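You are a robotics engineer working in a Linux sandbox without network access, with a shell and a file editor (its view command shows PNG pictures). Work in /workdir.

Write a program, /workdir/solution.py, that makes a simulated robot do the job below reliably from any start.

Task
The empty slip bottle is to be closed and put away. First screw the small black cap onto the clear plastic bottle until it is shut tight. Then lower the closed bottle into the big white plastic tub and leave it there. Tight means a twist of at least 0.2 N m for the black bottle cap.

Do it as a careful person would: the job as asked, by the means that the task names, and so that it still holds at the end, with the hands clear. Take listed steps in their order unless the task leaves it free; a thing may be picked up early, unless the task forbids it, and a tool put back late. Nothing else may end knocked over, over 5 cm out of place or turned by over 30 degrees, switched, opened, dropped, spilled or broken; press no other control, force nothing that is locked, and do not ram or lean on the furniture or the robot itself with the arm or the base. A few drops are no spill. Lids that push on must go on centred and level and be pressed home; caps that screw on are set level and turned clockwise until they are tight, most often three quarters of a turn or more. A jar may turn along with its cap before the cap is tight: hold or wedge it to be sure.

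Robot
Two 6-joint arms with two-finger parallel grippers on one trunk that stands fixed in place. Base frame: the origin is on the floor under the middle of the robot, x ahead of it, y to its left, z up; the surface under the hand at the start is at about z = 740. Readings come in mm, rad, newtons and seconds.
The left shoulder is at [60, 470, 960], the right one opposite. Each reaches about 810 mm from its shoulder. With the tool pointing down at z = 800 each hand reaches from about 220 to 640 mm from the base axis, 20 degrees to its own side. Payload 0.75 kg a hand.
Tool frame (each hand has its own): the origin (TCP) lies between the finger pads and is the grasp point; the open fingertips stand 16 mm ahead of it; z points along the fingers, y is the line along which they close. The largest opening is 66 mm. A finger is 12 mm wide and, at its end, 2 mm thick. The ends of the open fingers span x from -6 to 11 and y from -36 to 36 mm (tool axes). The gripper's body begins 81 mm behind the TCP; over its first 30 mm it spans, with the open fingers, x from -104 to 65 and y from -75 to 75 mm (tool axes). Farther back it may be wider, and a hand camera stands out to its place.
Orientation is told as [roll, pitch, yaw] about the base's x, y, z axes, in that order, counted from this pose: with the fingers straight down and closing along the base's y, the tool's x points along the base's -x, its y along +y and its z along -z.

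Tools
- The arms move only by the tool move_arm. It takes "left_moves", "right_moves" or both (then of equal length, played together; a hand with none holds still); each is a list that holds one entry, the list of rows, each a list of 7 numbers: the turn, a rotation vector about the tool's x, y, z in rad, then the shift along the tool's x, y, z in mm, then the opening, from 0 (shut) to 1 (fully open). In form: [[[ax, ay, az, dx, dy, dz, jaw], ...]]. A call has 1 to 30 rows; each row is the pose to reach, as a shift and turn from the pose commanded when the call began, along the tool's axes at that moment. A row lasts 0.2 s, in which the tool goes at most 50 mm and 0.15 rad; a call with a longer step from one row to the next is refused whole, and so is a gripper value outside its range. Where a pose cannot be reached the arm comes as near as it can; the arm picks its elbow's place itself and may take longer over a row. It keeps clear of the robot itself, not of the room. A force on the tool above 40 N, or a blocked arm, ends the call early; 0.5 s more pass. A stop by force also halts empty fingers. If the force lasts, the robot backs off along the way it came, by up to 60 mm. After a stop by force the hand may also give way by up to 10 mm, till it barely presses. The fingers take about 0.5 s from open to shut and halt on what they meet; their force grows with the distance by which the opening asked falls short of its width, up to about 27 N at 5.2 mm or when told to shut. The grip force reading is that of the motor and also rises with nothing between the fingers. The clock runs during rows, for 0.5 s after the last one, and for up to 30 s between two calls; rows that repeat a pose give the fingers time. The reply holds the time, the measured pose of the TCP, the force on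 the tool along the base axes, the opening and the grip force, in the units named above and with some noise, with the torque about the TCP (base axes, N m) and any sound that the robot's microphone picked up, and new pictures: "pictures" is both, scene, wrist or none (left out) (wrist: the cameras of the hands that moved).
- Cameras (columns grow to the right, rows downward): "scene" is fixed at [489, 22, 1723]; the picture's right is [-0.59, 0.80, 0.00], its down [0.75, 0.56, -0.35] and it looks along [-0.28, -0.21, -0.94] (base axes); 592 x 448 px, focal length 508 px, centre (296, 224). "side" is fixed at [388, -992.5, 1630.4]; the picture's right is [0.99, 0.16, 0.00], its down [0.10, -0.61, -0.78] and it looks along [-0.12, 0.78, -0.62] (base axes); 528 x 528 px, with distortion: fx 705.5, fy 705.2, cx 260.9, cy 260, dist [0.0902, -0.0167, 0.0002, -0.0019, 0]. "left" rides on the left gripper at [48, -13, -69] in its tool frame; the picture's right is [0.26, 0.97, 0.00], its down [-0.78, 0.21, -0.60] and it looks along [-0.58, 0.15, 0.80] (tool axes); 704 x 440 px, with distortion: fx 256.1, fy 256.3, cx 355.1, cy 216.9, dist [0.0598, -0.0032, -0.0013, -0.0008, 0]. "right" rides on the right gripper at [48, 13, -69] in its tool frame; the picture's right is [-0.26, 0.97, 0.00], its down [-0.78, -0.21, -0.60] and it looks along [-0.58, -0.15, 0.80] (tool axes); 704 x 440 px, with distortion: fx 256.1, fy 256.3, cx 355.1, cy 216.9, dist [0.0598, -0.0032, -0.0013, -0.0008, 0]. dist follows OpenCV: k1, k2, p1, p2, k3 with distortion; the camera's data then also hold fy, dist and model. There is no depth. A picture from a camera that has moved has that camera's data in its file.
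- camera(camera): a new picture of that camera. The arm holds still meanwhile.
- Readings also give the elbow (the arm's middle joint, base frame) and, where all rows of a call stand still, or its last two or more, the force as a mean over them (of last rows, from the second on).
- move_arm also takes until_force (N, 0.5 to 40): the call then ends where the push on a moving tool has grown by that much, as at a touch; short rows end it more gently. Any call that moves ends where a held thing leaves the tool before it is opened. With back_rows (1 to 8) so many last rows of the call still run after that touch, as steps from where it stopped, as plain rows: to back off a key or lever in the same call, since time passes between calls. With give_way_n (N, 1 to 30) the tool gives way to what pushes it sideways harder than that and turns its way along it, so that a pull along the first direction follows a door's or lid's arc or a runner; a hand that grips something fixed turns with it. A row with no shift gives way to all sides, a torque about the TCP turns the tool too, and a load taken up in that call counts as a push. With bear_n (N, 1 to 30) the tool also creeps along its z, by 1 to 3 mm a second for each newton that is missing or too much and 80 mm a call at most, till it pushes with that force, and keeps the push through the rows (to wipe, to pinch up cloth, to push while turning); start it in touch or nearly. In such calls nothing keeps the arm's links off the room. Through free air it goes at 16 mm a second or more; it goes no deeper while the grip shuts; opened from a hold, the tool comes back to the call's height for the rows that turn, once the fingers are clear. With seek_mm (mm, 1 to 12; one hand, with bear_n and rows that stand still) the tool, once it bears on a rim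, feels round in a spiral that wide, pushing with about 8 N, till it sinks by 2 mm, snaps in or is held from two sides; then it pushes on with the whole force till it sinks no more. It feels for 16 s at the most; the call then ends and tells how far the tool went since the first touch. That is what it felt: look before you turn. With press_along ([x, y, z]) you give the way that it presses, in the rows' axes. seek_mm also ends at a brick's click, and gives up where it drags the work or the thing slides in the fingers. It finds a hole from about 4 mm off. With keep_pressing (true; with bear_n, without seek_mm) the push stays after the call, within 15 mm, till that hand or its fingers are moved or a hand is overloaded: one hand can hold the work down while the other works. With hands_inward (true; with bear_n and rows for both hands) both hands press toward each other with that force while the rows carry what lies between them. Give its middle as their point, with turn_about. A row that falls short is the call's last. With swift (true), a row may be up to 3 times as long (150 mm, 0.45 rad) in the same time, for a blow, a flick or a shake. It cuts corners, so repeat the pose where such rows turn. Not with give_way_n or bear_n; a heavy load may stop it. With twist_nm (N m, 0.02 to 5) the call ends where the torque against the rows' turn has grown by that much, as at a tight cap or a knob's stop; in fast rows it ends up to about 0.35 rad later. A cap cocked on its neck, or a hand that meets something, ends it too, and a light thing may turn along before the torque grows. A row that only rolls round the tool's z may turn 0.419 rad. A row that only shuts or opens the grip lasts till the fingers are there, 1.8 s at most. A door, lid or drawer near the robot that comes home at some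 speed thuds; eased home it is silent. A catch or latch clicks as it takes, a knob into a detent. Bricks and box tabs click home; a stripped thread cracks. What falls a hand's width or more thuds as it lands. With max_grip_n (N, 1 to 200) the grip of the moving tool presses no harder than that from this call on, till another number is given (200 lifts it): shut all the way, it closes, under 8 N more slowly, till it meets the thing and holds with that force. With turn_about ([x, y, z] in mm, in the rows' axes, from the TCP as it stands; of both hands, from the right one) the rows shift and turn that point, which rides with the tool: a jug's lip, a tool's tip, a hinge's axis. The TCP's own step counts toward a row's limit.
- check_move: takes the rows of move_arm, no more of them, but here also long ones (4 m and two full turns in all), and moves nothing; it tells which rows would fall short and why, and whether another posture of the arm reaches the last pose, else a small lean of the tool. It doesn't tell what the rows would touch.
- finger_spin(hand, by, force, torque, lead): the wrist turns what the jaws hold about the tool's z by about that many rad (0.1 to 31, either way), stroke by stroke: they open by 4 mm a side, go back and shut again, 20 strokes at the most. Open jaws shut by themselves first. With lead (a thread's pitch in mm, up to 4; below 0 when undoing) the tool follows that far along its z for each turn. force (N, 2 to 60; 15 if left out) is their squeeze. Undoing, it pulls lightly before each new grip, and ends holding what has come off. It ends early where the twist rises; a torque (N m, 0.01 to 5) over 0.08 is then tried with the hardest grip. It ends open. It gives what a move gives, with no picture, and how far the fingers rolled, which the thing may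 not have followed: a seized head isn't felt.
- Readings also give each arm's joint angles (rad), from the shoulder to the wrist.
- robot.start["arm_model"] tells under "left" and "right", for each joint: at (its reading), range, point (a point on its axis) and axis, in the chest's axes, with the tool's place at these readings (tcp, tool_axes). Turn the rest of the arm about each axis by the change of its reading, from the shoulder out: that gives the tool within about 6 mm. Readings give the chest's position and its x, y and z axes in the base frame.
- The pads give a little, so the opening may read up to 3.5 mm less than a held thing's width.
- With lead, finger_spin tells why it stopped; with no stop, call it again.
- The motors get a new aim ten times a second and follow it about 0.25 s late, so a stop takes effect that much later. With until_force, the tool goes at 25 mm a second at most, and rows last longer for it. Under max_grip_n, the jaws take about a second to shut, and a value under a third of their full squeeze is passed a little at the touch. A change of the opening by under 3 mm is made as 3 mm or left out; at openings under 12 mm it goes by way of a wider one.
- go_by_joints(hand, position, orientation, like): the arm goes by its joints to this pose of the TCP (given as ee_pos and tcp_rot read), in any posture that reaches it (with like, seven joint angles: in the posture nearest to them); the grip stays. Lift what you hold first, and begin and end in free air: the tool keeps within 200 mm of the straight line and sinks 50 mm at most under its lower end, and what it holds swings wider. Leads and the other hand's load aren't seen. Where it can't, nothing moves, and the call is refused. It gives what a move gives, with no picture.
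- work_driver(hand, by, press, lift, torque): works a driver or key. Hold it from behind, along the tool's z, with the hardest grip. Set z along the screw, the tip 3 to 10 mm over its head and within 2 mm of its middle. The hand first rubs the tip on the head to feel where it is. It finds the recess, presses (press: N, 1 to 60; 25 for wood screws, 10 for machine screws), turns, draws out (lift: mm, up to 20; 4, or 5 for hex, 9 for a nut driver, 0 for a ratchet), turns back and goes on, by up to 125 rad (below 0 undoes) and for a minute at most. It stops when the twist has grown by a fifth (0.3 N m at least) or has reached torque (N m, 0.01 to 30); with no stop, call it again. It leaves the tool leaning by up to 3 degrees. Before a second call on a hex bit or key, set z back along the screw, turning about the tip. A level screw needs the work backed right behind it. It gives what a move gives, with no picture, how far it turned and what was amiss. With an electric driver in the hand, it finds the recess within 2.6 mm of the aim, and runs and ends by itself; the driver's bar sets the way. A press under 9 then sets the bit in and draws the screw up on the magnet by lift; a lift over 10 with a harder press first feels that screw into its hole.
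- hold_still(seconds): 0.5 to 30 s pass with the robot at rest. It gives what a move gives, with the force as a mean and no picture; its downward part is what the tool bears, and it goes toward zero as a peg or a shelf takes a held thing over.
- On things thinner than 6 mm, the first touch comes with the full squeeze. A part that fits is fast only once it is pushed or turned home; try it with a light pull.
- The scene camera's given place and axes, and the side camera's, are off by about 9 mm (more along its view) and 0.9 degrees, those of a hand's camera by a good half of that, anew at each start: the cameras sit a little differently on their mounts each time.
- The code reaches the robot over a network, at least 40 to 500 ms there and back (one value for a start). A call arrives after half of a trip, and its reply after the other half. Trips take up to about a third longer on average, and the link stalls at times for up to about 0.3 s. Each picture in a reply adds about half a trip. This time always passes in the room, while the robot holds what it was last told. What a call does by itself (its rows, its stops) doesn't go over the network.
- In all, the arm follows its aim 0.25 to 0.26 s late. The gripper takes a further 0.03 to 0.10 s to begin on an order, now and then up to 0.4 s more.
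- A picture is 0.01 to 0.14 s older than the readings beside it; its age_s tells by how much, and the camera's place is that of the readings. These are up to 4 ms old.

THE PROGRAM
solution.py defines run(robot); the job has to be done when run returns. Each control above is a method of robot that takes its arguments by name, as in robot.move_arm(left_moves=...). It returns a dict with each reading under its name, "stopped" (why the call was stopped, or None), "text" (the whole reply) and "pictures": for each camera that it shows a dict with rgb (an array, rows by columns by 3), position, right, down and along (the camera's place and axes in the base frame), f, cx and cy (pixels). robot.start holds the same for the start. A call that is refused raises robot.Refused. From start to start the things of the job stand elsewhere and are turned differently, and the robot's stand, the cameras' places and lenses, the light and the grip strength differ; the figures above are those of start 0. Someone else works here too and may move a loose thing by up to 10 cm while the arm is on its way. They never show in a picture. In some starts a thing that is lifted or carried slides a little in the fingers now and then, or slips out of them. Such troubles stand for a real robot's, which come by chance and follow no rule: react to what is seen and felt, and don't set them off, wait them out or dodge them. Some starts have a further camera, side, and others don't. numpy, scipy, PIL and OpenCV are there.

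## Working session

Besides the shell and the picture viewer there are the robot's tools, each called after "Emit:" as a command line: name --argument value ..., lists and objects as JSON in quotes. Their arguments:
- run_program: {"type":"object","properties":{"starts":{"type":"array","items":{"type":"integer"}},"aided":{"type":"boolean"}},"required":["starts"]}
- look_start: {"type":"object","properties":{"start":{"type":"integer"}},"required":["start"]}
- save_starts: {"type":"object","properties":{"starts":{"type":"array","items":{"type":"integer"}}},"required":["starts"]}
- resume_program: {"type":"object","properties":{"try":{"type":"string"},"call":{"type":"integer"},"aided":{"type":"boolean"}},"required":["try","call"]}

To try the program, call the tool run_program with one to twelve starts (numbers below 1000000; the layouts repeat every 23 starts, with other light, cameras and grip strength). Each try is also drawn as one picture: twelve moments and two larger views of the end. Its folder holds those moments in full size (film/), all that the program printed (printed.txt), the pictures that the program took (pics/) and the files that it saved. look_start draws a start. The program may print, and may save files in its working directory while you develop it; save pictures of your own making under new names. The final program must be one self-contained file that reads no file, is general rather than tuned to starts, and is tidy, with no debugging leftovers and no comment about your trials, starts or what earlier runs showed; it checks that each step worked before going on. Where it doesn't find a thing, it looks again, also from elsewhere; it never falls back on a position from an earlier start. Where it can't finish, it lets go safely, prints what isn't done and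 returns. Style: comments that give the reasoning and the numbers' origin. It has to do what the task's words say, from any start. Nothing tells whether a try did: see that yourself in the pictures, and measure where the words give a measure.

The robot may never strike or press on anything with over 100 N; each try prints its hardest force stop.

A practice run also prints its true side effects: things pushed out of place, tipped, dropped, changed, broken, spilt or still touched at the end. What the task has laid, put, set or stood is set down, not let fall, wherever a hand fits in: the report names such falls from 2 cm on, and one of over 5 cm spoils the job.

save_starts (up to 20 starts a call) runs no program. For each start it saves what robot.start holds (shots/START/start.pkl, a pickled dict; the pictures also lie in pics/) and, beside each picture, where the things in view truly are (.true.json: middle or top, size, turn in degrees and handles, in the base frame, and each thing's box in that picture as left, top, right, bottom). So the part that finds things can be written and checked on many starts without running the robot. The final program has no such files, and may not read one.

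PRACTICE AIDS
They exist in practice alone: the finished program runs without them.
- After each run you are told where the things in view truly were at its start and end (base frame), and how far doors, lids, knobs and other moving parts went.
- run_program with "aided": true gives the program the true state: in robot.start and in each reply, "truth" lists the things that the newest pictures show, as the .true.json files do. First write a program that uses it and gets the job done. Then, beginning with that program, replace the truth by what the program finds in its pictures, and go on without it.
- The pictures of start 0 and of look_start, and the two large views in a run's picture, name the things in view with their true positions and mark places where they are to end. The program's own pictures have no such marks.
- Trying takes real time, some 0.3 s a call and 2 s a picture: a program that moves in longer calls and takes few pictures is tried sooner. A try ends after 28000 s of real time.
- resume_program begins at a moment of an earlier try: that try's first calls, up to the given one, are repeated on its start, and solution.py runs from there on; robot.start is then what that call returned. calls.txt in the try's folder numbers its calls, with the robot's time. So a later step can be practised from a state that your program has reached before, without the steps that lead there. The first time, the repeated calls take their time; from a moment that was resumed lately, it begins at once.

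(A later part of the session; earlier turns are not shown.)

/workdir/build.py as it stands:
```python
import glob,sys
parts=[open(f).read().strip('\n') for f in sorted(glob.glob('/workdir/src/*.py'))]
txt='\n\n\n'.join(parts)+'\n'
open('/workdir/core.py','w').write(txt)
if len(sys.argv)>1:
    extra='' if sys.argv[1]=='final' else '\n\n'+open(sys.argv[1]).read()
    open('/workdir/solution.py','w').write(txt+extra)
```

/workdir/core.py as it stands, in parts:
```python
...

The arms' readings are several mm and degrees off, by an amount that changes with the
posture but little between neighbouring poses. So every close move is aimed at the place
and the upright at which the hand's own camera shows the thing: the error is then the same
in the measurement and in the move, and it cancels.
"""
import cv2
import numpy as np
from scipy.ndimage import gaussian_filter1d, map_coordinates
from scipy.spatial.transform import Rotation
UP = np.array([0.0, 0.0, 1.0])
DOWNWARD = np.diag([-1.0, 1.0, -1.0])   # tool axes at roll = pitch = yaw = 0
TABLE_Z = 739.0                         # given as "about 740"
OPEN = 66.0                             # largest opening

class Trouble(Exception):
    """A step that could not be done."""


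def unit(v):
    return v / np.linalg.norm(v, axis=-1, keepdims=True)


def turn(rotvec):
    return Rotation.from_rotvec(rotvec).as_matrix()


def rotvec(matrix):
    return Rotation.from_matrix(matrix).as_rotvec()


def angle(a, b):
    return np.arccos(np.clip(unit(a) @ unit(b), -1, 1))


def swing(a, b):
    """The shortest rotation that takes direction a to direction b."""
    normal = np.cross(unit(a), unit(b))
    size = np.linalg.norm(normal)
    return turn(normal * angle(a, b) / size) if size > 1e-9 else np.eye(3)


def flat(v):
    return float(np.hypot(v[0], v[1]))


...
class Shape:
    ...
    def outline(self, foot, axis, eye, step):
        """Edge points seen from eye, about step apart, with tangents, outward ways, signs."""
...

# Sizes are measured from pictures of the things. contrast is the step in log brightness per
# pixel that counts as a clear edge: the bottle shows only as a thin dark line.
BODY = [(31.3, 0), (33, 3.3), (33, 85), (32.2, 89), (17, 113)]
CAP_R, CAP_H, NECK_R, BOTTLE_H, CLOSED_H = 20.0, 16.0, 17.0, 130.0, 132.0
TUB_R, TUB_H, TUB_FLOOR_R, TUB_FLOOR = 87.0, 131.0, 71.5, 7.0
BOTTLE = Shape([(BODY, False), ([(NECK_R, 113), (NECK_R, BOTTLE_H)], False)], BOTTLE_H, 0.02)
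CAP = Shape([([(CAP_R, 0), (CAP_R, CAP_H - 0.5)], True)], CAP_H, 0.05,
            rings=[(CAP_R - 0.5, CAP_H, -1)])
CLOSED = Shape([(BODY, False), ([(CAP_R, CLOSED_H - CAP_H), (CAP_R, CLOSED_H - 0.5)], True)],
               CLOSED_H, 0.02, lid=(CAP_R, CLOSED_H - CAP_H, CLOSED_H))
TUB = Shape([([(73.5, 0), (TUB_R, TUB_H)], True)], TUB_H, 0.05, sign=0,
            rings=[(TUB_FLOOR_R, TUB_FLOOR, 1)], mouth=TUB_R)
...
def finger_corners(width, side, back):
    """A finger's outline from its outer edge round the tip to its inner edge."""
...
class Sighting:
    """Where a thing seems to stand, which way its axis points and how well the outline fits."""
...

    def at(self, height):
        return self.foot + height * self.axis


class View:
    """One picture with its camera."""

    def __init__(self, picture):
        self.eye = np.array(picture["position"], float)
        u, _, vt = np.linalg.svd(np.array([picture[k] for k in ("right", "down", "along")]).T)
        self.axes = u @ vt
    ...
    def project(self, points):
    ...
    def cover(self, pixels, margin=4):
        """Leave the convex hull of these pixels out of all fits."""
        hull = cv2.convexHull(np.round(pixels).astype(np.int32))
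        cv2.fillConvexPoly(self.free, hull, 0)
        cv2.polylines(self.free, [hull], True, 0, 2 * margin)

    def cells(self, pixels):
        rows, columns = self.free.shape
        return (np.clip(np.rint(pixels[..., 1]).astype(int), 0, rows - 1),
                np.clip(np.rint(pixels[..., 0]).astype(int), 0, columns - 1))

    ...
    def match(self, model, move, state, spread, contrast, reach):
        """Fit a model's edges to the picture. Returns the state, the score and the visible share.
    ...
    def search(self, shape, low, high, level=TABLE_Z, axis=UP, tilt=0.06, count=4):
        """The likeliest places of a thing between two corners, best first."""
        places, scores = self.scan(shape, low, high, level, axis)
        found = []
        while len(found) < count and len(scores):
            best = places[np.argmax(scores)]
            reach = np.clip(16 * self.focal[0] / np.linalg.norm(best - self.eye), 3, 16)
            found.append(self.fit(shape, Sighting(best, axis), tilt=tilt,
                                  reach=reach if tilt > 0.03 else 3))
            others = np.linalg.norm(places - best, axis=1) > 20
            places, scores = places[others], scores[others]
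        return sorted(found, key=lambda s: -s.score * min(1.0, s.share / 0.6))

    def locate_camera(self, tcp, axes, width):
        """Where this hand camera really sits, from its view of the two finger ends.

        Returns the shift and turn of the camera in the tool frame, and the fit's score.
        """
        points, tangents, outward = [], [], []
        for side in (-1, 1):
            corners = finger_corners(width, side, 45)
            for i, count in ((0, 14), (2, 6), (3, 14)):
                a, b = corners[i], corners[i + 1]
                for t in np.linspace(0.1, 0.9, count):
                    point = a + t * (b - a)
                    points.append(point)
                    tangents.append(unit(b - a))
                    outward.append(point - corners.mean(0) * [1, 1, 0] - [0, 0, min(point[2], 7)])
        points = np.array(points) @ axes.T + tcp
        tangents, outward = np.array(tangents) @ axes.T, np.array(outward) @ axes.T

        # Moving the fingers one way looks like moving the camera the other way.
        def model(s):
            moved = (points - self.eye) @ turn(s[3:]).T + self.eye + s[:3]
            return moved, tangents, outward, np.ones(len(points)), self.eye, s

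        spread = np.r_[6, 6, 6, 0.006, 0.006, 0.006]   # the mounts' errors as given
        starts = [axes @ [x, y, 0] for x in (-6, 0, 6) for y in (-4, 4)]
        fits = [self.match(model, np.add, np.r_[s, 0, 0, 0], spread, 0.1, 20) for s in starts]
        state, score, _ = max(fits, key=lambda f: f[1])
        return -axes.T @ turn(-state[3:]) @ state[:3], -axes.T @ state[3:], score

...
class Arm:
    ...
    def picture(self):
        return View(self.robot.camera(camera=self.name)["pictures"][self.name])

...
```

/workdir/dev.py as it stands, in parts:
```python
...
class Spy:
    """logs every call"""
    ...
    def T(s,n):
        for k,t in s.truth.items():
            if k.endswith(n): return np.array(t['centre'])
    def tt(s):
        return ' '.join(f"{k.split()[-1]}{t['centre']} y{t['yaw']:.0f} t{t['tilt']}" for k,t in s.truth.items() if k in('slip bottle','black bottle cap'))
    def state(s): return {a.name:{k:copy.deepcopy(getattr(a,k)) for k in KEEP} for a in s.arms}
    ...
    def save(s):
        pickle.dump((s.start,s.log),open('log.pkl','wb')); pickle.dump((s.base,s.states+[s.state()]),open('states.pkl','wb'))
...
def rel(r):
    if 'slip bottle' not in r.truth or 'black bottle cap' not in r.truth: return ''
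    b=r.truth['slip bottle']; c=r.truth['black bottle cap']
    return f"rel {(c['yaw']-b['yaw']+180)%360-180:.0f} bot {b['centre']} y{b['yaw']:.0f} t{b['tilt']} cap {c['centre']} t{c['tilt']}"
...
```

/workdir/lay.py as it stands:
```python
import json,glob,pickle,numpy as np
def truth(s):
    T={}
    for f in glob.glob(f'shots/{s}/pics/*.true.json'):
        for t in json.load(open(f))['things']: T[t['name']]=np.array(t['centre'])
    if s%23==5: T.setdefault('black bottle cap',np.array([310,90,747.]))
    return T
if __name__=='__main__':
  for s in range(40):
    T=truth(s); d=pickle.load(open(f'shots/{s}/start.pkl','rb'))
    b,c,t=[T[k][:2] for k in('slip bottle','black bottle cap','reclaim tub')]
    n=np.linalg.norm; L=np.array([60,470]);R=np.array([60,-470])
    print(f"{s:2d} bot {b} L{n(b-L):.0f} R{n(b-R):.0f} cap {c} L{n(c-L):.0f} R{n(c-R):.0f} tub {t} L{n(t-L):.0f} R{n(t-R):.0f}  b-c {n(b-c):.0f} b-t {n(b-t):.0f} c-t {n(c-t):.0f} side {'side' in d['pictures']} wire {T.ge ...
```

```bash
cd /workdir && mkdir -p old && cp -r src old/src_v1 && python3 - <<'E'
import re
p='/workdir/src/a_head.py'; s=open(p).read()
s=s.replace('''The arms' readings are several mm and degrees off, by an amount that changes with the
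posture but little between neighbouring poses. So every close move is aimed at the place
and the upright at which the hand's own camera shows the thing: the error is then the same
in the measurement and in the move, and it cancels.
"""''','''The arms' readings are several mm and degrees off, by an amount that changes with the
posture but little between neighbouring poses. So every close move is aimed at the place
at which the hand's own camera shows the thing: the error is then the same in the
measurement and in the move, and it cancels.

The bottle is as wide as the jaws open, so no hand can hold its body. Instead the hand that
turns the cap also presses the bottle onto the table, whose friction holds it still.
"""''')
s=s.replace('''class Trouble(Exception):
    """A step that could not be done."""''','''class Setback(Exception):
    """A step did not work out; the job goes on from a fresh look at the table."""''')
s+='''

def on_table(place):
    return np.array([place[0], place[1], TABLE_Z])
'''
open(p,'w').write(s)

p='/workdir/src/b_vision.py'; s=open(p).read()
s=s.replace("CAP_R, CAP_H, NECK_R, BOTTLE_H, CLOSED_H = 20.0, 16.0, 17.0, 130.0, 132.0","CAP_R, CAP_H, NECK_R, BOTTLE_H, CLOSED_H = 19.5, 16.0, 17.0, 130.0, 133.5")
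s=s.replace('''    def at(self, height):
        return self.foot + height * self.axis
''','''    def at(self, height):
        return self.foot + height * self.axis

    def moved(self, rotation, shift):
        return Sighting(rotation @ self.foot + shift, rotation @ self.axis, self.score, self.share)

    def merit(self):
        """The score, discounted where less than 60 % of the outline is in view."""
        return self.score * min(1.0, self.share / 0.6)
''')
s=s.replace("return sorted(found, key=lambda s: -s.score * min(1.0, s.share / 0.6))","return sorted(found, key=Sighting.merit, reverse=True)")
i=s.index("    def locate_camera(")
s=s[:i]+'''    def clutter(self, places, radius):
        """The strongest edge within radius of each place: low where the table is bare."""
        soft = cv2.GaussianBlur(self.grey, (0, 0), 1.0)
        edges = np.hypot(cv2.Sobel(soft, cv2.CV_32F, 1, 0), cv2.Sobel(soft, cv2.CV_32F, 0, 1)) / 8
        edges[self.free == 0] = np.inf
        disc = [(x, y, 0) for x in range(-radius, radius + 1, 4)
                for y in range(-radius, radius + 1, 4) if np.hypot(x, y) <= radius]
        return edges[self.cells(self.project(places[:, None] + disc))].max(1)

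    def locate_camera(self):
        """Where a hand camera really sits, from its view of the two open fingers' ends.

        The camera's given place has to be in the tool frame, and so is the result.
        """
        points, tangents, outward = [], [], []
        for side in (-1, 1):
            corners = finger_corners(OPEN, side, 45)
            for i, count in ((0, 14), (2, 6), (3, 14)):
                a, b = corners[i], corners[i + 1]
                for t in np.linspace(0.1, 0.9, count):
                    point = a + t * (b - a)
                    points.append(point)
                    tangents.append(unit(b - a))
                    outward.append(point - corners.mean(0) * [1, 1, 0] - [0, 0, min(point[2], 7)])
        points, tangents, outward = np.array(points), np.array(tangents), np.array(outward)

        # Moving the fingers one way looks like moving the camera the other way.
        def model(s):
            moved = (points - self.eye) @ turn(s[3:]).T + self.eye + s[:3]
            return moved, tangents, outward, np.ones(len(points)), self.eye, s

        spread = np.r_[6, 6, 6, 0.006, 0.006, 0.006]   # the mounts' errors as given
        fits = [self.match(model, np.add, np.r_[x, y, z, 0, 0, 0], spread, 0.1, 20)
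                for x, z in ((-6, 6), (0, 0), (6, -6)) for y in (-4, 4)]
        state, score, _ = max(fits, key=lambda f: f[1])
        back = turn(-state[3:])
        return self.eye - back @ state[:3], back @ self.axes, score

    def cover_fingers(self, tcp, axes, width):
        for side in (-1, 1):
            # Behind 55 mm a finger bulges outward and then runs off the picture.
            bulge = np.array([[22, width / 2 + 36, -36], [22, width / 2 + 60, -60],
                              [-30, width / 2 + 4, -65]]) * [1, side, 1]
            corners = np.vstack([finger_corners(width, side, 55), bulge])
            self.cover(self.project(corners @ axes.T + tcp))

    def cover_thing(self, shape, thing):
        self.cover(self.project(shape.outline(thing.foot, thing.axis, self.eye, 2)[0]))
'''
open(p,'w').write(s)
E
cat > src/c_arm.py <<'E'
# ---------------------------------------------------------------------------------------
# Moving. Each joint sticks until its command leads it by some mrad, which at the tool is
# up to 15 mm. Paths are therefore planned in joint angles, each joint is given that lead in
# the direction it is to go, and the lead is learnt from the moves as they are made.
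# ---------------------------------------------------------------------------------------

JOINTS = [0, 1, 3, 4, 5, 6]   # the third reading is a dummy: its range is zero
# First guess of the lead for going down / up in angle: waist, shoulder, elbow, forearm,
# wrist, roll. The shoulder needs most when it lifts the arm.
FIRST_LEADS = np.array([[-2, -28, -3, -2, -4, -1], [2, 11, 5, 2, 1, 1]]) / 1000
LEAD_SPREAD = np.array([6, 18, 12, 8, 10, 8]) / 1000   # how far friction can take it from that
# Changes smaller than this (about 0.5 mm at the tool) are not worth a reversal of the joint.
LEAST_CHANGE = np.array([1, 1.5, 1.5, 2.5, 2.5, 5]) / 1000
STIFFNESS = 300e3   # N mm per rad of shoulder and elbow: force readings against their lag
WRIST_BACK = 200.0  # from the TCP to the wrist's centre, after the arm model
ROLL_LIMIT = 2.8    # the roll joint ends at 3.05


class Arm:
    """One arm with its gripper and its camera."""

    def __init__(self, robot, name):
        self.robot, self.name = robot, name
        start = robot.start
        model = start["arm_model"][name]
        origin, chest = np.array(start["chest position"]), np.array(start["chest axes"])
        self.zero = np.array(model["at"])[JOINTS]
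        self.limits = np.array(model["range"])[JOINTS]
        self.pivots = np.array(model["point"])[JOINTS] @ chest + origin
        self.hinges = unit(np.array(model["axis"])[JOINTS] @ chest)
        self.zero_tcp = np.array(model["tcp"]) @ chest + origin
        self.zero_axes = Rotation.from_matrix((np.array(model["tool_axes"]) @ chest).T).as_matrix()
        self.roll_sign = np.sign(self.hinges[5] @ self.zero_axes[:, 2])
        self.shoulder = self.pivots[1]
        self.leads = FIRST_LEADS.copy()
        self.skew = np.eye(3)   # takes the tool's axes as they are read to the true ones
        self.read(start)
        self.command = self.joints.copy()
        self.jaw = 1.0
        self.backdrops = []     # pictures of the open fingers
        self.lens = None        # the camera's place and axes in the tool frame

    def read(self, reply):
        def get(key):
            return np.array(reply[f"{self.name}_{key}"], float)

        as_read = Rotation.from_euler("xyz", get("tcp_rot")).as_matrix() @ DOWNWARD
        self.tcp, self.axes = get("ee_pos"), self.skew @ as_read
        self.force, self.width = get("ft_force"), float(get("gripper_width"))
        self.twist = -get("torque") @ as_read[:, 2]   # N m against a clockwise turn
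        # The pose is read to finer steps than the angles are.
        self.joints = self.solve(self.tcp, as_read, get("joint angles")[JOINTS])

    def forward(self, joints):
        """The tool's place and axes at these angles, and each joint's point and axis."""
        rotation, shift = np.eye(3), np.zeros(3)
        pivots, hinges = [], []
        turns = turn(self.hinges * (joints - self.zero)[:, None])
        for pivot, hinge, step in zip(self.pivots, self.hinges, turns):
            pivots.append(rotation @ pivot + shift)
            hinges.append(rotation @ hinge)
            shift = shift + rotation @ (pivot - step @ pivot)
            rotation = rotation @ step
        return (rotation @ self.zero_tcp + shift, rotation @ self.zero_axes,
                np.array(pivots), np.array(hinges))

    def solve(self, tcp, axes, joints):
        """The angles that come nearest to a pose, starting from these."""
        for _ in range(40):
            place, frame, pivots, hinges = self.forward(joints)
            error = np.r_[tcp - place, WRIST_BACK * rotvec(axes @ frame.T)]
            if np.linalg.norm(error) < 0.02:
                break
            jac = np.c_[np.cross(hinges, place - pivots), WRIST_BACK * hinges].T
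            change = np.linalg.solve(jac.T @ jac + 4 * np.eye(6), jac.T @ error)
            joints = np.clip(joints + change * min(1.0, 0.3 / np.abs(change).max()), *self.limits.T)
        return joints

    def stretch(self, tcp, axes):
        """How far the wrist is from the shoulder in this pose; the straight arm has 605 mm."""
        return np.linalg.norm(tcp - WRIST_BACK * self.skew.T @ axes[:, 2] - self.shoulder)

    def facing(self, place, lean=0.0, roll=0.0):
        """Tool axes with the fingers leaning outward from straight down, and the camera
        looking away from the shoulder over this place, or roll to the left of that."""
        bearing = np.arctan2(place[1] - self.shoulder[1], place[0] - self.shoulder[0])
        return turn((bearing + roll) * UP) @ turn([0, -lean, 0]) @ DOWNWARD

    def send(self, rows, pictures="none", **options):
        reply = self.robot.move_arm(**{f"{self.name}_moves": [np.array(rows, float).tolist()]},
                                    pictures=pictures, **options)
        self.read(reply)
        if reply["stopped"]:
            self.command = self.joints.copy()   # a stop leaves the command at the tool
            raise Setback(f"the {self.name} arm was stopped: {reply['stopped']}")
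        return reply

    def drive(self, commands):
        """Command these joint angles, a row each, and the last twice for the arm to settle."""
        commands = [*commands, commands[-1]]
        while commands:
            tcp, axes = self.forward(self.command)[:2]
            rows, last = [], self.command
            while commands and len(rows) < 30:
                # Split what is longer than a row may be: 50 mm and 0.15 rad.
                before, after = self.forward(last), self.forward(commands[0])
                size = max(np.linalg.norm(after[0] - before[0]) / 47,
                           np.linalg.norm(rotvec(after[1] @ before[1].T)) / 0.14)
                last = commands.pop(0) if size <= 1 else last + (commands[0] - last) / np.ceil(size)
                place, frame = self.forward(last)[:2]
                rows.append([*rotvec(axes.T @ frame), *(axes.T @ (place - tcp)), self.jaw])
            self.send(rows)
            self.command = last

    def move(self, tcp, axes=None, pace=40, touching=False):
        """Go straight to a pose at pace mm a row; the last rows slow down."""
        axes = self.axes if axes is None else axes
        if self.stretch(tcp, axes) > 600:
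            raise Setback(f"the {self.name} arm does not reach that far")
        shift, spin = tcp - self.tcp, rotvec(axes @ self.axes.T)
        count = max(np.linalg.norm(shift) / pace, np.linalg.norm(spin) / 0.13, 0.1)
        short = [back for back in (0, 0.1, 0.35, 0.8, *np.arange(1.5, count)) if back < count]
        held, joints = self.joints.copy(), self.joints
        command, heading, commands = self.command, np.zeros(6), []
        for part in 1 - np.array(short[::-1]) / count:
            frame = self.skew.T @ turn(spin * part) @ self.axes
            joints = self.solve(self.tcp + shift * part, frame, joints)
            moving = np.abs(joints - held) > np.where((joints - held) * heading > 0, 0, LEAST_CHANGE)
            heading[moving] = np.sign(joints - held)[moving]
            held[moving] = joints[moving]
            command = np.where(moving, held + np.where(heading > 0, *self.leads[::-1]), command)
            commands.append(command)
        self.drive(commands)
        if not touching:
            self.learn(heading)

    def learn(self, heading):
        """Take half of each new lead: single readings scatter as much as the leads are large."""
        lead = self.command - self.joints
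        likely = np.clip(lead, FIRST_LEADS[0] - LEAD_SPREAD, FIRST_LEADS[1] + LEAD_SPREAD)
        self.command = self.joints + likely   # more than that means the robot altered its aim
        for row, way in enumerate((-1, 1)):
            self.leads[row] += np.where(heading == way, (likely - self.leads[row]) / 2, 0)

    def rolled(self):
        """How far the hand is rolled to the left of the middle of its range."""
        return -self.roll_sign * self.joints[5]

    def roll(self, by, pace=0.4):
        """Roll the wrist alone, clockwise as seen from behind the hand, at pace rad a row."""
        count = max(1, int(np.ceil(abs(by) / pace)))
        self.send([[0, 0, by * (k + 1) / count, 0, 0, 0, self.jaw] for k in range(count)])
        self.command = self.command + np.eye(6)[5] * by * self.roll_sign

    def bear(self, force):
        """Press straight down with about this force, or with 0 stay put without any strain.

        A command that merely lies below the tool would also push sideways; so each joint is
        offset by its own share of the force.
        """
        place, _, pivots, hinges = self.forward(self.joints)
        share = -np.cross(hinges, place - pivots)[:, 2] * force / STIFFNESS
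        lead = self.leads.mean(0)
        if force:
            lead[1] = self.leads[1, 1]
        change = self.joints + lead + share - self.command
        self.drive([self.command + change * part for part in (0.4, 0.7, 0.9, 1.0)])

    def sink(self, tcp, axes, beyond=7.0, steps=3):
        """Go down to a pose and on until something stops the hand. Returns whether it did.

        The force readings hold more friction than this touch has force, but a hand that is
        held up stays several mm above its aim.
        """
        for step in range(1, steps + 1):
            aim = tcp - step * beyond * UP
            self.move(aim, axes, pace=6, touching=True)
            if self.tcp[2] - aim[2] > beyond / 2:
                return True
        return False

    def grip(self, width):
        self.jaw = width / OPEN
        self.send([[0, 0, 0, 0, 0, 0, self.jaw]] * 2, max_grip_n=200)

    def look(self):
        """A picture from the hand's camera, with the fingers left out."""
        reply = self.send([[0, 0, 0, 0, 0, 0, self.jaw]], pictures="wrist")
        view = View(reply["pictures"][self.name])
        if self.width > OPEN - 0.5 and len(self.backdrops) < 4:
            self.calibrate(View(reply["pictures"][self.name]))
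        view.eye, view.axes = self.tcp + self.axes @ self.lens[0], self.axes @ self.lens[1]
        view.cover_fingers(self.tcp, self.axes, self.width)
        return view

    def calibrate(self, view):
        """In the mean of several pictures the fingers stay sharp and all else fades."""
        self.backdrops.append(view.grey)
        as_read = self.skew.T @ self.axes
        view.eye, view.axes = as_read.T @ (view.eye - self.tcp), as_read.T @ view.axes
        view.grey = np.mean(self.backdrops, 0)
        self.lens = view.locate_camera()

    def level(self, view, thing):
        """Take a standing thing's axis for the true upright, and correct hand and view by it."""
        fix = swing(thing.axis, UP)
        shift = self.tcp - fix @ self.tcp
        self.skew, self.axes = fix @ self.skew, fix @ self.axes
        view.eye, view.axes = fix @ view.eye + shift, fix @ view.axes
        return thing.moved(fix, shift)

    def inward(self, thing):
        """A sighting in the tool frame."""
        return thing.moved(self.axes.T, -self.axes.T @ self.tcp)

    def outward(self, thing):
        return thing.moved(self.axes, self.tcp)
E
cat > src/d_plan.py <<'E'
# ---------------------------------------------------------------------------------------
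# Planning: where the hands can reach and grip without touching anything else.
# ---------------------------------------------------------------------------------------

PAD = np.array([0.0, 0.0, 10.0])   # the middle of the last 15 mm of the pads, tool frame
# Heights over a thing's foot at which PAD grips it: the fingertips then stay 2 to 4 mm
# above the table or the cap's lower edge, or above the shoulder of the open bottle.
GRIP_HEIGHT = {CAP: 10.0, BOTTLE: 124.5, CLOSED: CLOSED_H - CAP_H + 10}
RADIUS = {CAP: 20.0, BOTTLE: 33.0, CLOSED: 33.0, TUB: 88.0}
# Each thing as a stack of cylinders (radius, height) that contains it.
BULK = {CAP: [(20, 16)], BOTTLE: [(33, 98), (27, 110), (20, 130)],
        CLOSED: [(33, 98), (27, 110), (20, 138)], TUB: [(88, 131)]}
# The hand is a cross, not the box that is given for it. Its parts, as (x, y, z) ranges in the
# tool frame: fingers, their rail, the camera, the bracket opposite, the motor and the wrist.
HAND = np.vstack([np.stack(np.meshgrid(*(np.linspace(*span, 5) for span in box)), -1).reshape(-1, 3)
                  for box in (((-12, 14), (-46, 46), (-10, 0)), ((-28, 28), (-75, 75), (-111, -35)),
                              ((25, 65), (-25, 25), (-85, -55)), ((-104, -25), (-24, 24), (-130, -81)),
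                              ((-45, 45), (-45, 45), (-230, -111)))])
EASY_STRETCH = 582.0   # leaves the elbow bent by 0.55 rad, and room for the readings' errors
HOVER = 65.0           # a first look from this far behind a grip clears what stands there
OVER_RIM = TUB_H + 28  # the bottle's foot passes over the tub at this height
# Things are put aside between the robot's own platform and the cloth that lies beyond them.
WORK_LOW, WORK_HIGH = np.array([255.0, -160.0]), np.array([470.0, 160.0])


def clearance(tcp, axes, things):
    """The least distance of the hand from the table and these things, given as shape: foot."""
    points = HAND @ axes.T + tcp
    least = points[125:, 2].min() - TABLE_Z
    for shape, foot in things.items():
        apart = np.linalg.norm(points[:, :2] - foot[:2], axis=1)
        for radius, height in BULK[shape]:
            beside, above = apart - radius, points[:, 2] - TABLE_Z - height
            outside = np.hypot(np.maximum(beside, 0), np.maximum(above, 0))
            least = min(least, np.where(outside > 0, outside, np.maximum(beside, above)).min())
    return least


def grip_tcp(shape, foot, axes):
    return foot + GRIP_HEIGHT[shape] * UP - axes @ PAD


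def least_lean(arm, shape, stops, others, most):
    """The least outward lean of the hand with which it can hold a thing at all these stops,
    each a foot and the height by which it has to be raised there; None if there is none."""
    for lean in np.arange(0, most + 0.01, np.radians(5)):
        poses = [(foot, rise, arm.facing(foot, lean)) for foot, rise in stops]
        if (all(arm.stretch(grip_tcp(shape, foot + rise * UP, axes), axes) < EASY_STRETCH
                for foot, rise, axes in poses)
                and all(clearance(grip_tcp(shape, foot, axes), axes, others) > 12
                        for foot, _, axes in poses)):
            return lean
    return None


def cap_roll(arm, cap, others):
    """The roll of the upright hand for picking up the cap, and the clearance that it leaves.

    Where there is room the bottle is kept to one side, where the camera sees it past a finger.
    """
    def rate(roll):
        axes = arm.facing(cap, roll=roll)
        room = clearance(grip_tcp(CAP, cap, axes), axes, others)
        aside = angle(-axes[:, 0], others[BOTTLE] - cap + 1e-6)
        return min(room, 24) - 2 * abs(aside - 1.4) - 0.3 * abs(roll), roll, room

    return max(map(rate, np.arange(-2.6, 2.61, 0.1)))[1:]


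def stow_plan(arms, bottle, tub):
    """The arm and the lean for taking the bottle from this place into the tub, or None.

    Beyond 25 degrees the camera would see too little of the tub, and come near its rim.
    """
    stops = [(bottle, OVER_RIM), (tub + TUB_FLOOR * UP, OVER_RIM)]
    plans = [(least_lean(arm, CLOSED, stops, {TUB: tub}, np.radians(25)), arm) for arm in arms]
    return min((plan for plan in plans if plan[0] is not None), key=lambda p: p[0], default=None)


def free_way(shape, start, end, others):
    """Whether a thing that is barely lifted gets there, and stands there, clear of the others."""
    way = start[:2] + np.linspace(0, 1, 20)[:, None] * (end - start)[:2]
    for other, foot in others.items():
        gaps = np.linalg.norm(way - foot[:2], axis=1) - RADIUS[shape] - RADIUS[other]
        if gaps[-1] < 40 or gaps.min() < min(25, gaps[0] - 2):
            return False
    return True


def shift_plan(arms, shape, start, others, views, drawback):
    """The arm, the lean and the place for putting a thing aside.

    drawback(place) tells how ill a place suits what is to come, counted in mm of way.
    """
    grid = np.mgrid[WORK_LOW[0]:WORK_HIGH[0]:12, WORK_LOW[1]:WORK_HIGH[1]:12].reshape(2, -1).T
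    places = np.array([on_table(p) for p in grid if flat(p - start[:2]) > 25
                       and free_way(shape, start, on_table(p), others)]).reshape(-1, 3)
    # What only one camera shows at a place stands in front of it, not on it. Wood grain and
    # shadows make edges of up to 0.03; a tool that lies there makes far stronger ones.
    clutter = np.min([view.clutter(places, int(RADIUS[shape]) + 12) for view in views], 0)
    costs = np.linalg.norm(places - start, axis=1) + 6000 * np.clip(clutter - 0.03, 0, 0.1)
    best = (np.inf, None)
    for cost, place in sorted(zip(costs, places), key=lambda pair: pair[0]):
        if cost > best[0]:
            break
        cost += drawback(place)
        for arm in arms if cost < best[0] else ():
            lean = least_lean(arm, shape, [(start, HOVER), (place, HOVER)], others, np.radians(45))
            if lean is not None and cost + 100 * lean < best[0]:
                best = (cost + 100 * lean, (arm, lean, place))
    if best[1] is None:
        raise Setback("no hand can move the thing to a better place")
    return best[1]
E
cat > src/e_job.py <<'E'
# ---------------------------------------------------------------------------------------
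# The job.
# ---------------------------------------------------------------------------------------

NAMES = {CAP: "cap", BOTTLE: "bottle", CLOSED: "bottle", TUB: "tub"}
TABLE_LOW, TABLE_HIGH = (200, -450), (660, 340)   # all that the hands can get at
# Where the left and the right hand look from, in turn; from the first they wait aside.
ASIDE = {"left": (270, 400, 1080), "right": (270, -430, 1080)}
OUTLOOKS = [{"left": (285, 130, 1060), "right": (285, -170, 1060)},
            {"left": (330, 330, 1030), "right": (330, -370, 1030)},
            {"left": (390, 170, 1020), "right": (390, -210, 1020)},
            {"left": (210, 200, 1080), "right": (210, -240, 1080)}]
CLEAR_Z = 955.0    # a TCP at this height passes 60 mm over all three things
LOW_LIFT = 14.0    # what is put aside is lifted just clear of the table
LEAST_SCORE = 0.45   # true outlines score 0.6 to 0.95 from close by, bare table under 0.4
CAP_SEATED = 122.0   # the cap's lower edge over the bottle's foot, as the thread takes it
CAP_HOME = CLOSED_H - CAP_H
# The table holds the bottle with about 0.015 N m for each N. The arm stops by itself at a
# reading of 40 N, and friction makes up a good part of that.
RUN_FORCE, TIGHTEN_FORCES = 12.0, (21.0, 25.0)
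# 0.2 N m is asked for. The mean of three readings is good to 0.02 N m.
SURE_TWIST, LEAST_TWIST = 0.30, 0.24


class Job:
    """What is known of the things, and the steps that work on them."""

    def __init__(self, robot):
        self.robot = robot
        self.left, self.right = self.arms = [Arm(robot, name) for name in ("left", "right")]
        self.cameras = [name for name in ("scene", "side") if name in robot.start["pictures"]]
        self.bottle = BOTTLE    # becomes CLOSED once the cap sits on it
        self.places = {}        # shape: foot
        self.doubts = []        # shapes and places at which a close look showed nothing
        self.views = []
        self.surveys = 0
        self.load = None        # arm, shape, its pose in the tool frame, where it came from
        self.free_twists = []   # twist readings with the thread running free
        self.twist = 0.0        # the greatest twist that the thread has been given
        self.stowed = False

    def others(self, shape):
        return {other: foot for other, foot in self.places.items() if other is not shape}

    # Looking ------------------------------------------------------------------------------

    def survey(self):
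        """Find the things in the pictures of all cameras, from more places if need be."""
        wanted = [self.bottle, TUB] + [CAP] * (self.bottle is BOTTLE)
        votes = {shape: [] for shape in wanted}
        self.views = []
        for _ in OUTLOOKS:
            outlook = OUTLOOKS[self.surveys % len(OUTLOOKS)]
            self.surveys += 1
            for arm in self.arms:
                self.travel(arm, np.array(outlook[arm.name], float), DOWNWARD)
            views = [View(self.robot.camera(camera=name)["pictures"][name]) for name in self.cameras]
            tilts = [0.02] * len(views) + [0.06] * len(self.arms)   # the cameras' errors
            views += [arm.look() for arm in self.arms]
            self.views += views
            for shape in wanted:
                votes[shape] += [view.search(shape, TABLE_LOW, TABLE_HIGH, tilt=tilt)
                                 for view, tilt in zip(views, tilts)]
            self.places = {shape: self.agree(shape, votes[shape]) for shape in wanted}
            missing = [NAMES[shape] for shape in wanted if self.places[shape] is None]
            if not missing:
                return
        self.places = {shape: foot for shape, foot in self.places.items() if foot is not None}
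        raise Setback(f"the {' and the '.join(missing)} cannot be seen")

    def agree(self, shape, votes):
        """The place on which the views agree, to within their errors of about 40 mm."""
        def support(centre):
            backers = [max((s for s in found if flat(s.foot - centre) < 55),
                           key=Sighting.merit, default=Sighting(centre, UP)) for found in votes]
            weights = np.array([max(s.merit() - 0.35, 1e-6) for s in backers])
            place = on_table(weights @ [s.foot for s in backers] / weights.sum())
            doubts = sum(doubted is shape and flat(place - foot) < 45 for doubted, foot in self.doubts)
            return weights.sum() * 0.6 ** doubts, weights.sum(), place

        ranked = sorted((support(s.foot) for found in votes for s in found), key=lambda r: -r[0])
        return ranked[0][2] if ranked and ranked[0][1] > 0.45 else None

    def spot(self, arm, view, shape, spread, tilt):
        """A standing thing, which should be within spread of where it was last seen."""
        place = self.places[shape]
        if spread > 20:
            found = view.search(shape, place[:2] - spread, place[:2] + spread, place[2], tilt=tilt)
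        else:
            found = [view.fit(shape, Sighting(place, UP), shift=(8, 8, 8), tilt=tilt)]
        if not (found and found[0].score > LEAST_SCORE and found[0].share > 0.25
                and angle(found[0].axis, UP) < 0.2):
            return None
        thing = arm.level(view, found[0])
        if flat(thing.foot - place) > 1.5 * spread or abs(thing.foot[2] - TABLE_Z) > 30:
            return None
        self.places[shape] = thing.foot
        return thing

    def expect(self, arm, view, shape, spread, tilt=0.06):
        thing = self.spot(arm, view, shape, spread, tilt)
        if thing is None:
            self.doubts += [(shape, self.places[shape])] * (spread > 20)
            raise Setback(f"the {NAMES[shape]} is not where it was seen before")
        return thing

    def check_load(self, view):
        """Measure how the held thing sits in the fingers; it may have slid."""
        arm, shape, held, origin = self.load
        found = view.fit(shape, arm.outward(held), shift=(4, 4, 4), tilt=0.04)
        if found.score < LEAST_SCORE:
            found = view.fit(shape, arm.outward(held), shift=(10, 10, 10), tilt=0.25, reach=30)
        if found.score < LEAST_SCORE:
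            raise Setback(f"the {NAMES[shape]} has shifted in the fingers")
        self.load = arm, shape, arm.inward(found), origin
        view.cover_thing(CAP, Sighting(found.at(shape.height - CAP_H), found.axis))
        return found

    # Taking and putting -------------------------------------------------------------------

    def travel(self, arm, tcp, axes, roll=0.0):
        """Go over all things to a pose whose roll is about as given."""
        if arm.tcp[2] < CLEAR_Z - 40:
            arm.move(np.r_[arm.tcp[:2], CLEAR_Z - 25], pace=25)
        if abs(arm.rolled() - roll) > 1.5:   # the shortest turn might cross the joint's stop
            arm.roll(arm.rolled() - roll)
        if np.linalg.norm(tcp - arm.tcp) > 10 or angle(axes[:, 0], arm.axes[:, 0]) > 0.15:
            arm.move(tcp, axes)

    def step_aside(self, arm):
        place = np.array(ASIDE[arm.name], float)
        self.travel(arm, place, arm.facing(place))

    def reach_for(self, arm, shape, lean=0.0, roll=0.0):
        """Bring the open fingers round a thing, looking again after each step toward it."""
        self.step_aside(self.right if arm is self.left else self.left)
        axes = arm.facing(self.places[shape], lean, roll)

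        def aim(back):
            return grip_tcp(shape, self.places[shape], axes) - back * axes[:, 2]

        backs = [HOVER, 28, 0]
        if shape is CAP:   # first over the top of the bottle, which may stand next to it
            backs = [(CLEAR_Z - 25 - aim(0)[2]) / np.cos(lean), 90, 32, 0]
        self.travel(arm, aim(backs[0]), axes, roll)
        for step, back in enumerate(backs + [0, 0]):
            if step:
                arm.move(aim(back), axes, pace=20 if back else 8, touching=not back)
            view, spread = arm.look(), 12 if step else 45
            # The flat cap tells the upright badly; the bottle does if it is in view.
            levelled = shape is CAP and self.spot(arm, view, BOTTLE, 45, 0.06)
            thing = self.expect(arm, view, shape, spread, 0.01 if levelled else 0.03 if step else 0.06)
            if clearance(aim(0), axes, self.others(shape)) < 6:
                raise Setback(f"something stands too near the {NAMES[shape]}")
            miss = axes.T @ (aim(0) - arm.tcp)
            if not back and flat(miss) < 2 and abs(miss[2]) < 2.5:
                break
        if np.linalg.norm(miss) > 5:
            raise Setback(f"the hand did not get round the {NAMES[shape]}")
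        return thing

    def close_on(self, arm, shape):
        """Shut the fingers; the pads give by up to 3.5 mm."""
        arm.grip(0)
        width = 2 * (NECK_R if shape is BOTTLE else RADIUS[CAP])
        if not width - 5 < arm.width < width + 4:
            raise Setback(f"the fingers shut to {arm.width:.0f} mm, not on the {NAMES[shape]}")

    def take(self, arm, shape, lean=0.0, roll=0.0):
        """Grip a thing, lift it clear of the table and see that it came along."""
        thing = self.reach_for(arm, shape, lean, roll)
        held = arm.inward(thing)
        self.close_on(arm, shape)
        self.load = arm, shape, held, thing.foot
        arm.move(arm.tcp + LOW_LIFT * UP, pace=6)
        if self.check_load(arm.look()).foot[2] < thing.foot[2] + 4:
            raise Setback(f"the {NAMES[shape]} did not come up with the hand")

    def holding_pose(self, foot):
        """The hand's pose that has the held thing upright with its foot here."""
        arm, _, held, _ = self.load
        axes = arm.facing(foot, roll=arm.rolled())
        axes = swing(axes @ held.axis, UP) @ axes
        return foot - axes @ held.foot, axes

    def set_down(self, foot):
        """Lower the held thing till it stands, let go and draw back. Returns its place."""
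        arm, shape, held, _ = self.load
        if not arm.sink(*self.holding_pose(foot)):
            raise Setback(f"the {NAMES[shape]} found nothing to stand on")
        arm.bear(0)
        self.places[shape] = arm.outward(held).foot
        self.load = None
        arm.grip(OPEN)
        arm.move(arm.tcp - 45 * arm.axes[:, 2], pace=15)

    def put_aside(self, shape, drawback):
        """Move a thing over the table to the place with the least drawback."""
        arm, lean, place = shift_plan(self.arms, shape, on_table(self.places[shape]),
                                      self.others(shape), self.views, drawback)
        self.take(arm, shape, lean)
        place = np.r_[place[:2], self.load[3][2]]
        arm.move(*self.holding_pose(place + LOW_LIFT * UP), pace=14)
        self.load = *self.load[:3], place
        self.check_load(arm.look())
        self.set_down(place)
        self.expect(arm, arm.look(), shape, 15)

    # Closing ------------------------------------------------------------------------------

    def spare_reach(self, shape, foot, rise):
        """How much farther out the upright left hand could still work on a thing."""
        axes = self.left.facing(foot)
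        return EASY_STRETCH - self.left.stretch(grip_tcp(shape, foot + rise * UP, axes), axes)

    def stow_drawback(self, place):
        plan = stow_plan(self.arms, place, on_table(self.places[TUB]))
        return 250 + flat(place - self.places[TUB]) if plan is None else 150 * plan[0]

    def arrange(self):
        """Have cap and bottle where the upright left hand gets at them, and not too close."""
        def apart(shape, place, other):
            # 130 mm leave the hand's rail, 75 mm to a side, 20 mm from the bottle.
            return 20 * max(0, 130 - flat(place - self.places[other])) if other in self.places else 0

        def for_cap(place):
            return 20 * max(0, 20 - self.spare_reach(CAP, place, 165)) + apart(CAP, place, BOTTLE)

        def for_bottle(place):
            return (20 * max(0, 15 - self.spare_reach(self.bottle, place, HOVER))
                    + apart(self.bottle, place, CAP) + self.stow_drawback(place))

        for _ in range(4):
            loose = CAP in self.places
            if loose and self.spare_reach(CAP, self.places[CAP], 165) < 0:
                self.put_aside(CAP, for_cap)
            elif (self.spare_reach(self.bottle, self.places[self.bottle], HOVER) < 0
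                  or loose and cap_roll(self.left, self.places[CAP], self.others(CAP))[1] < 18):
                self.put_aside(self.bottle, for_bottle)
            else:
                return
        raise Setback("cap and bottle could not be brought within reach")

    def set_cap(self):
        """Pick up the cap and lower it onto the neck, with the wrist wound up for a full turn."""
        arm = self.left
        self.take(arm, CAP, roll=cap_roll(arm, self.places[CAP], self.others(CAP))[0])
        axes = arm.facing(self.places[BOTTLE], roll=ROLL_LIMIT)

        def aim(gap):
            return self.places[BOTTLE] + (BOTTLE_H + gap) * UP - axes @ self.load[2].foot

        def measure(spread):
            view = arm.look()
            self.check_load(view)
            bottle = self.expect(arm, view, BOTTLE, spread, 0.06 if spread > 20 else 0.03)
            return arm.outward(self.load[2]).foot - bottle.at(BOTTLE_H)

        self.travel(arm, aim(45), axes, ROLL_LIMIT)
        measure(45)
        for _ in range(6):
            held = self.load[2]
            if angle(held.axis, -UP) > 0.12 or flat(held.foot) > 5 or held.foot[2] > 28:
                raise Setback("the cap sits askew in the fingers")
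            # Coming from above each time keeps the joints' friction the same way round.
            for gap in (24, 14, 5):
                arm.move(aim(gap), axes, pace=8)
                offset = measure(12)
            if flat(offset) > 1.3:
                continue
            arm.sink(aim(CAP_SEATED - BOTTLE_H), axes, beyond=5, steps=1)
            arm.bear(RUN_FORCE)
            if measure(12)[2] < (CAP_SEATED - BOTTLE_H) / 2:
                self.load, self.bottle = None, CLOSED
                self.places = {CLOSED: self.places[BOTTLE], TUB: self.places[TUB]}
                return
            arm.move(arm.tcp + 12 * UP, pace=5, touching=True)
        raise Setback("the cap did not go down over the neck")

    def let_go(self, arm):
        arm.bear(0)
        arm.grip(OPEN)

    def run_down(self):
        """One quick stroke of the wrist; the thread needs about 340 degrees to its seat."""
        arm = self.left
        while arm.rolled() > 0.1 - ROLL_LIMIT:
            arm.roll(min(0.6, arm.rolled() + ROLL_LIMIT), pace=0.3)
            self.free_twists.append(arm.twist)
        self.let_go(arm)
        arm.move(arm.tcp + 30 * UP, pace=15)

    def cap_height(self, view):
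        """How high the cap's lower edge is on the bottle, and how far the cap is tilted."""
        place = self.places[CLOSED]
        cap = view.fit(CAP, Sighting(place + CAP_HOME * UP, UP), shift=(4, 4, 5), tilt=0.05)
        view.cover_thing(CAP, cap)
        body = view.fit(BOTTLE, Sighting(place, UP), shift=(4, 4, 5), tilt=0.03)
        return (cap.foot - body.foot) @ body.axis, angle(cap.axis, body.axis)

    def tighten(self):
        """Turn in short steps, pressing down, till the twist is well over what is asked.

        The thread keeps the greatest twist it has had, so it does no harm if the bottle
        slips round on the table; that is also what keeps the thread from being stripped.
        """
        arm = self.left
        idle = np.median(self.free_twists)   # friction of the wrist and of the free thread
        for _ in range(4):
            self.reach_for(arm, CLOSED, roll=ROLL_LIMIT)
            self.close_on(arm, CLOSED)
            height, twists = arm.tcp[2], []
            # Fingers that slid 10 mm down would rub on the bottle and spoil the measurement.
            while arm.rolled() > 0.2 - ROLL_LIMIT and arm.tcp[2] > height - 7:
                if len(twists) % 7 == 0:
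                    arm.bear(TIGHTEN_FORCES[len(twists) >= 14])
                arm.roll(0.2, pace=0.1)
                twists.append(arm.twist - idle)
                self.twist = max(self.twist, sum(twists[-3:]) / 3)
                if self.twist > SURE_TWIST:
                    break
            self.let_go(arm)
            height, tilt = self.cap_height(arm.look())
            print(f"twist {self.twist:.2f} N m, cap at {height:.1f} mm, tilt {np.degrees(tilt):.1f}")
            arm.move(arm.tcp + 30 * UP, pace=15)
            if self.twist > SURE_TWIST:
                return
        if self.twist < LEAST_TWIST:
            raise Setback("the cap did not get tight")

    # Putting away -------------------------------------------------------------------------

    def stow(self):
        """Lift the bottle by its cap and stand it in the middle of the tub."""
        for _ in range(3):
            plan = stow_plan(self.arms, self.places[CLOSED], on_table(self.places[TUB]))
            if plan:
                break
            self.put_aside(CLOSED, self.stow_drawback)
        else:
            raise Setback("no hand reaches both the bottle and the tub")
        lean, arm = plan
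        self.take(arm, CLOSED, lean)
        arm.move(*self.holding_pose(self.load[3] + OVER_RIM * UP), pace=25)
        for step, rise in enumerate((OVER_RIM, OVER_RIM - 15, 80, 25)):
            arm.move(*self.holding_pose(self.places[TUB] + rise * UP), pace=20)
            view = arm.look()
            self.check_load(view)
            self.expect(arm, view, TUB, 15 if step else 60, 0.03)
        self.set_down(self.places[TUB] + TUB_FLOOR * UP)
        self.stowed = True
        self.expect(arm, arm.look(), CLOSED, 15)

    # The whole ----------------------------------------------------------------------------

    def recover(self):
        """Put back what a hand still holds, open the fingers and draw back."""
        if self.load and self.load[0].width > 25:
            arm, shape, _, origin = self.load
            here = arm.outward(self.load[2]).foot
            if flat(here - origin) > 15:
                for place in (here, origin):
                    arm.move(*self.holding_pose(np.r_[place[:2], origin[2] + OVER_RIM]), pace=20)
            arm.move(*self.holding_pose(origin + LOW_LIFT * UP), pace=20)
            self.set_down(origin)
        self.load = None
        for arm in self.arms:
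            if arm.jaw < 1:
                self.let_go(arm)

    def work(self):
        self.survey()
        if self.twist < LEAST_TWIST:
            self.arrange()
            if self.bottle is BOTTLE:
                self.set_cap()
                self.run_down()
            self.tighten()
        self.stow()


def run(robot):
    job = Job(robot)
    for _ in range(8):
        try:
            job.recover()
            if not job.stowed:
                job.work()
            break
        except (Setback, robot.Refused) as why:
            print(f"Setback: {why}")
    for arm in job.arms:
        job.step_aside(arm)
E
cat > wrap.py <<'E'
import sys,time; sys.path.insert(0,'/workdir')
import dev
from dev import *
dev.KEEP=('command','leads','skew','lens','jaw')
SN={CAP:'CAP',BOTTLE:'BOT',CLOSED:'CLO',TUB:'TUB'}
_run=run; FITS=[]
def trace(r):
    def wrapm(cls,name,after):
        f=getattr(cls,name)
        def g(self,*a,**k):
            try: out=f(self,*a,**k)
            except Exception as e:
                if cls is Job: print(f'  !! {name}: {e!r}'[:200])
                raise
            after(self,out,*a,**k); return out
        setattr(cls,name,g)
    n=lambda: r.base+len(r.log)
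    def tl(arm,t): 
        i=arm.inward(t); return f'tool {i.foot} tilt {np.degrees(np.cross(-UP,i.axis))[:2]} s{t.score:.2f}/{t.share:.2f}'
    def spot(job,out,arm,view,shape,*a,**k):
        print(f'  [{n()}] {arm.name[0]} spot {SN[shape]}',(f'{out.foot} {tl(arm,out)} skew {np.degrees(rotvec(arm.skew))[:2]}' if out else None),f'tcp {arm.tcp}',rel(r))
    wrapm(Job,'spot',spot)
    wrapm(Job,'check_load',lambda job,out,view: print(f'  [{n()}] load {SN[job.load[1]]} {tl(job.load[0],out)} w{job.load[0].width}'))
    wrapm(Job,'survey',lambda job,out: print(f'[{n()}] survey',{SN[k]:v[:2].round().tolist() for k,v in job.places.items()},[(k.split()[-1],t['centre'][:2]) for k,t in r.truth.items() if k.split()[-1] in('bottle','cap','tub')]))
    wrapm(Arm,'calibrate',lambda a,out,v: print(f'  cal {a.name[0]} {a.lens[0]} {a.lens[2]:.2f}'))
    wrapm(Arm,'roll',lambda a,out,by,pace=.4: a.jaw==0 and by>0 and print(f'  [{n()}] roll {a.rolled():.2f} T {a.twist:.2f} F {a.force} tcp {a.tcp} w{a.width}',rel(r)))
    wrapm(Arm,'bear',lambda a,out,f: print(f'  [{n()}] bear {f} F {a.force} tcp {a.tcp} leads {(a.leads*1e3).round().tolist()}'))
    wrapm(Arm,'sink',lambda a,out,tcp,*x,**k: print(f'  [{n()}] sink {out} miss {a.tcp-tcp} F {a.force}'))
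    wrapm(Arm,'grip',lambda a,out,w: print(f'  [{n()}] grip {a.name[0]} {w} -> {a.width} {r.last[a.name+"_grip_force"]}N'))
    for name in('put_aside','take','set_cap','run_down','tighten','stow','set_down','reach_for'):
        def deco(name):
            f=getattr(Job,name)
            def g(self,*a,**k):
                print(f'[{n()}] t={r.last["clock"]} {name}',[SN.get(x,getattr(x,'name',None)) if isinstance(x,(Shape,Arm)) else np.round(x,2).tolist() for x in a if not callable(x)],k)
                return f(self,*a,**k)
            setattr(Job,name,g)
        deco(name)
    f0=View.fit
    def fit(self,shape,guess,*a,**k):
        out=f0(self,shape,guess,*a,**k); FITS.append((n(),SN[shape],self.eye.copy(),self.axes.copy(),out.foot,out.axis,out.score,out.share)); return out
    View.fit=fit
    i0=Job.__init__
    def init(self,robot): i0(self,robot); r.arms=self.arms; r.job=self
    Job.__init__=init
def run(robot):
    r=Spy(robot,0); trace(r); t=time.process_time()
    try: _run(r)
    finally:
        r.save(); pickle.dump(FITS,open('fits.pkl','wb'))
        snd=[(i+1,e[2]['sound']) for i,e in enumerate(r.log) if e[0]!='camera' and e[2].get('sound')]
        print('END cpu',round(time.process_time()-t),'sounds',snd[:6]); print('.\n'*40 if 0 else '',end='')
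E
python3 build.py wrap.py && python3 -c "import core" && cat > t1.py <<'E'
from core import *
import pickle,time,sys
from lay import truth
from multiprocessing import Pool
np.set_printoptions(linewidth=200,suppress=True,precision=0)
cv2.setNumThreads(1)
class Fake:
    def __init__(s,d): s.start=d
    def move_arm(s,**k): return dict(s.start,stopped=None)
    def camera(s,camera): return s.start
def one(s):
    d=pickle.load(open(f'shots/{s}/start.pkl','rb')); T=truth(s); job=Job(Fake(d)); out=f'{s:2d}'
    views=[View(d['pictures'][n]) for n in('scene','side')]+[a.look() for a in job.arms]
    votes={sh:[v.search(sh,TABLE_LOW,TABLE_HIGH,tilt=t) for v,t in zip(views,(.02,.02,.06,.06))] for sh in(BOTTLE,CAP,TUB)}
    for use in ([0,1,2,3],[0,2,3]):
        for n,sh in(('slip bottle',BOTTLE),('black bottle cap',CAP),('reclaim tub',TUB)):
            V=[votes[sh][i] for i in use]; p=job.agree(sh,V)
            sup=lambda c: sum(max([x.merit()-.35 for x in f if flat(x.foot-c)<55]+[0]) for f in V)
            bad=max([sup(x.foot) for f in V for x in f if flat(x.foot-T[n])>80]+[0])
            out+=f' | {n[-3:]} e{flat(p-T[n]) if p is not None else -1:3.0f} {sup(T[n]):.2f}/{bad:.2f}'
        out+='  ||'
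    job.places={sh:on_table(T[n]) for n,sh in(('slip bottle',BOTTLE),('black bottle cap',CAP),('reclaim tub',TUB))}; job.views=views
    def pa(shape,drawback):
        nonlocal out
        t=time.process_time(); arm,lean,place=shift_plan(job.arms,shape,job.places[shape],job.others(shape),job.views,drawback)
        out+=f'\n       aside {NAMES[shape]} {job.places[shape][:2]}->{place[:2]} {arm.name} lean {np.degrees(lean):.0f} ({time.process_time()-t:.1f}s)'; job.places[shape]=place
    job.put_aside=pa
    try:
        job.arrange(); out+=' roll %.1f room %.0f'%cap_roll(job.left,job.places[CAP],job.others(CAP))
        job.places={CLOSED:job.places[BOTTLE],TUB:job.places[TUB]}
        if not stow_plan(job.arms,job.places[CLOSED],job.places[TUB]): pa(CLOSED,job.stow_drawback)
        l,a=stow_plan(job.arms,job.places[CLOSED],job.places[TUB]); out+=f' stow {a.name} {np.degrees(l):.0f}'
    except Exception as e: out+=repr(e)
    return out
if __name__=='__main__':
    t=time.time()
    with Pool(2) as p:
        for o in p.imap(one,range(23)): print(o)
    print(time.time()-t)
E
OMP_NUM_THREADS=1 python3 t1.py
```

```text
 0 | tle e  6 1.86/0.11 | cap e  3 1.92/0.31 | tub e  4 1.02/0.16  || | tle e  7 1.39/0.11 | cap e  4 1.40/0.23 | tub e 10 0.70/0.16  ||
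       aside bottle [438.  55.]->[291. -16.] left lean 5 (0.3s) roll 0.2 room 55 stow right 0
 1 | tle e  6 1.11/0.20 | cap e  8 1.56/0.49 | tub e  5 1.17/0.11  || | tle e  6 0.94/0.11 | cap e  9 1.13/0.49 | tub e  6 0.76/0.11  ||
       aside bottle [284.  92.]->[279.   8.] left lean 0 (0.1s) roll 0.1 room 44 stow right 5
 2 | tle e  4 1.37/0.18 | cap e 13 1.71/0.46 | tub e  9 1.13/0.05  || | tle e  2 0.98/0.18 | cap e 20 1.19/0.46 | tub e 14 0.71/0.03  || roll -0.7 room 24
       aside bottle [494. 180.]->[291.   8.] left lean 0 (0.2s) stow right 5
 3 | tle e  8 1.58/0.29 | cap e 12 1.86/0.18 | tub e  7 1.15/0.10  || | tle e  5 1.25/0.29 | cap e 11 1.42/0.18 | tub e  1 0.70/0.10  ||
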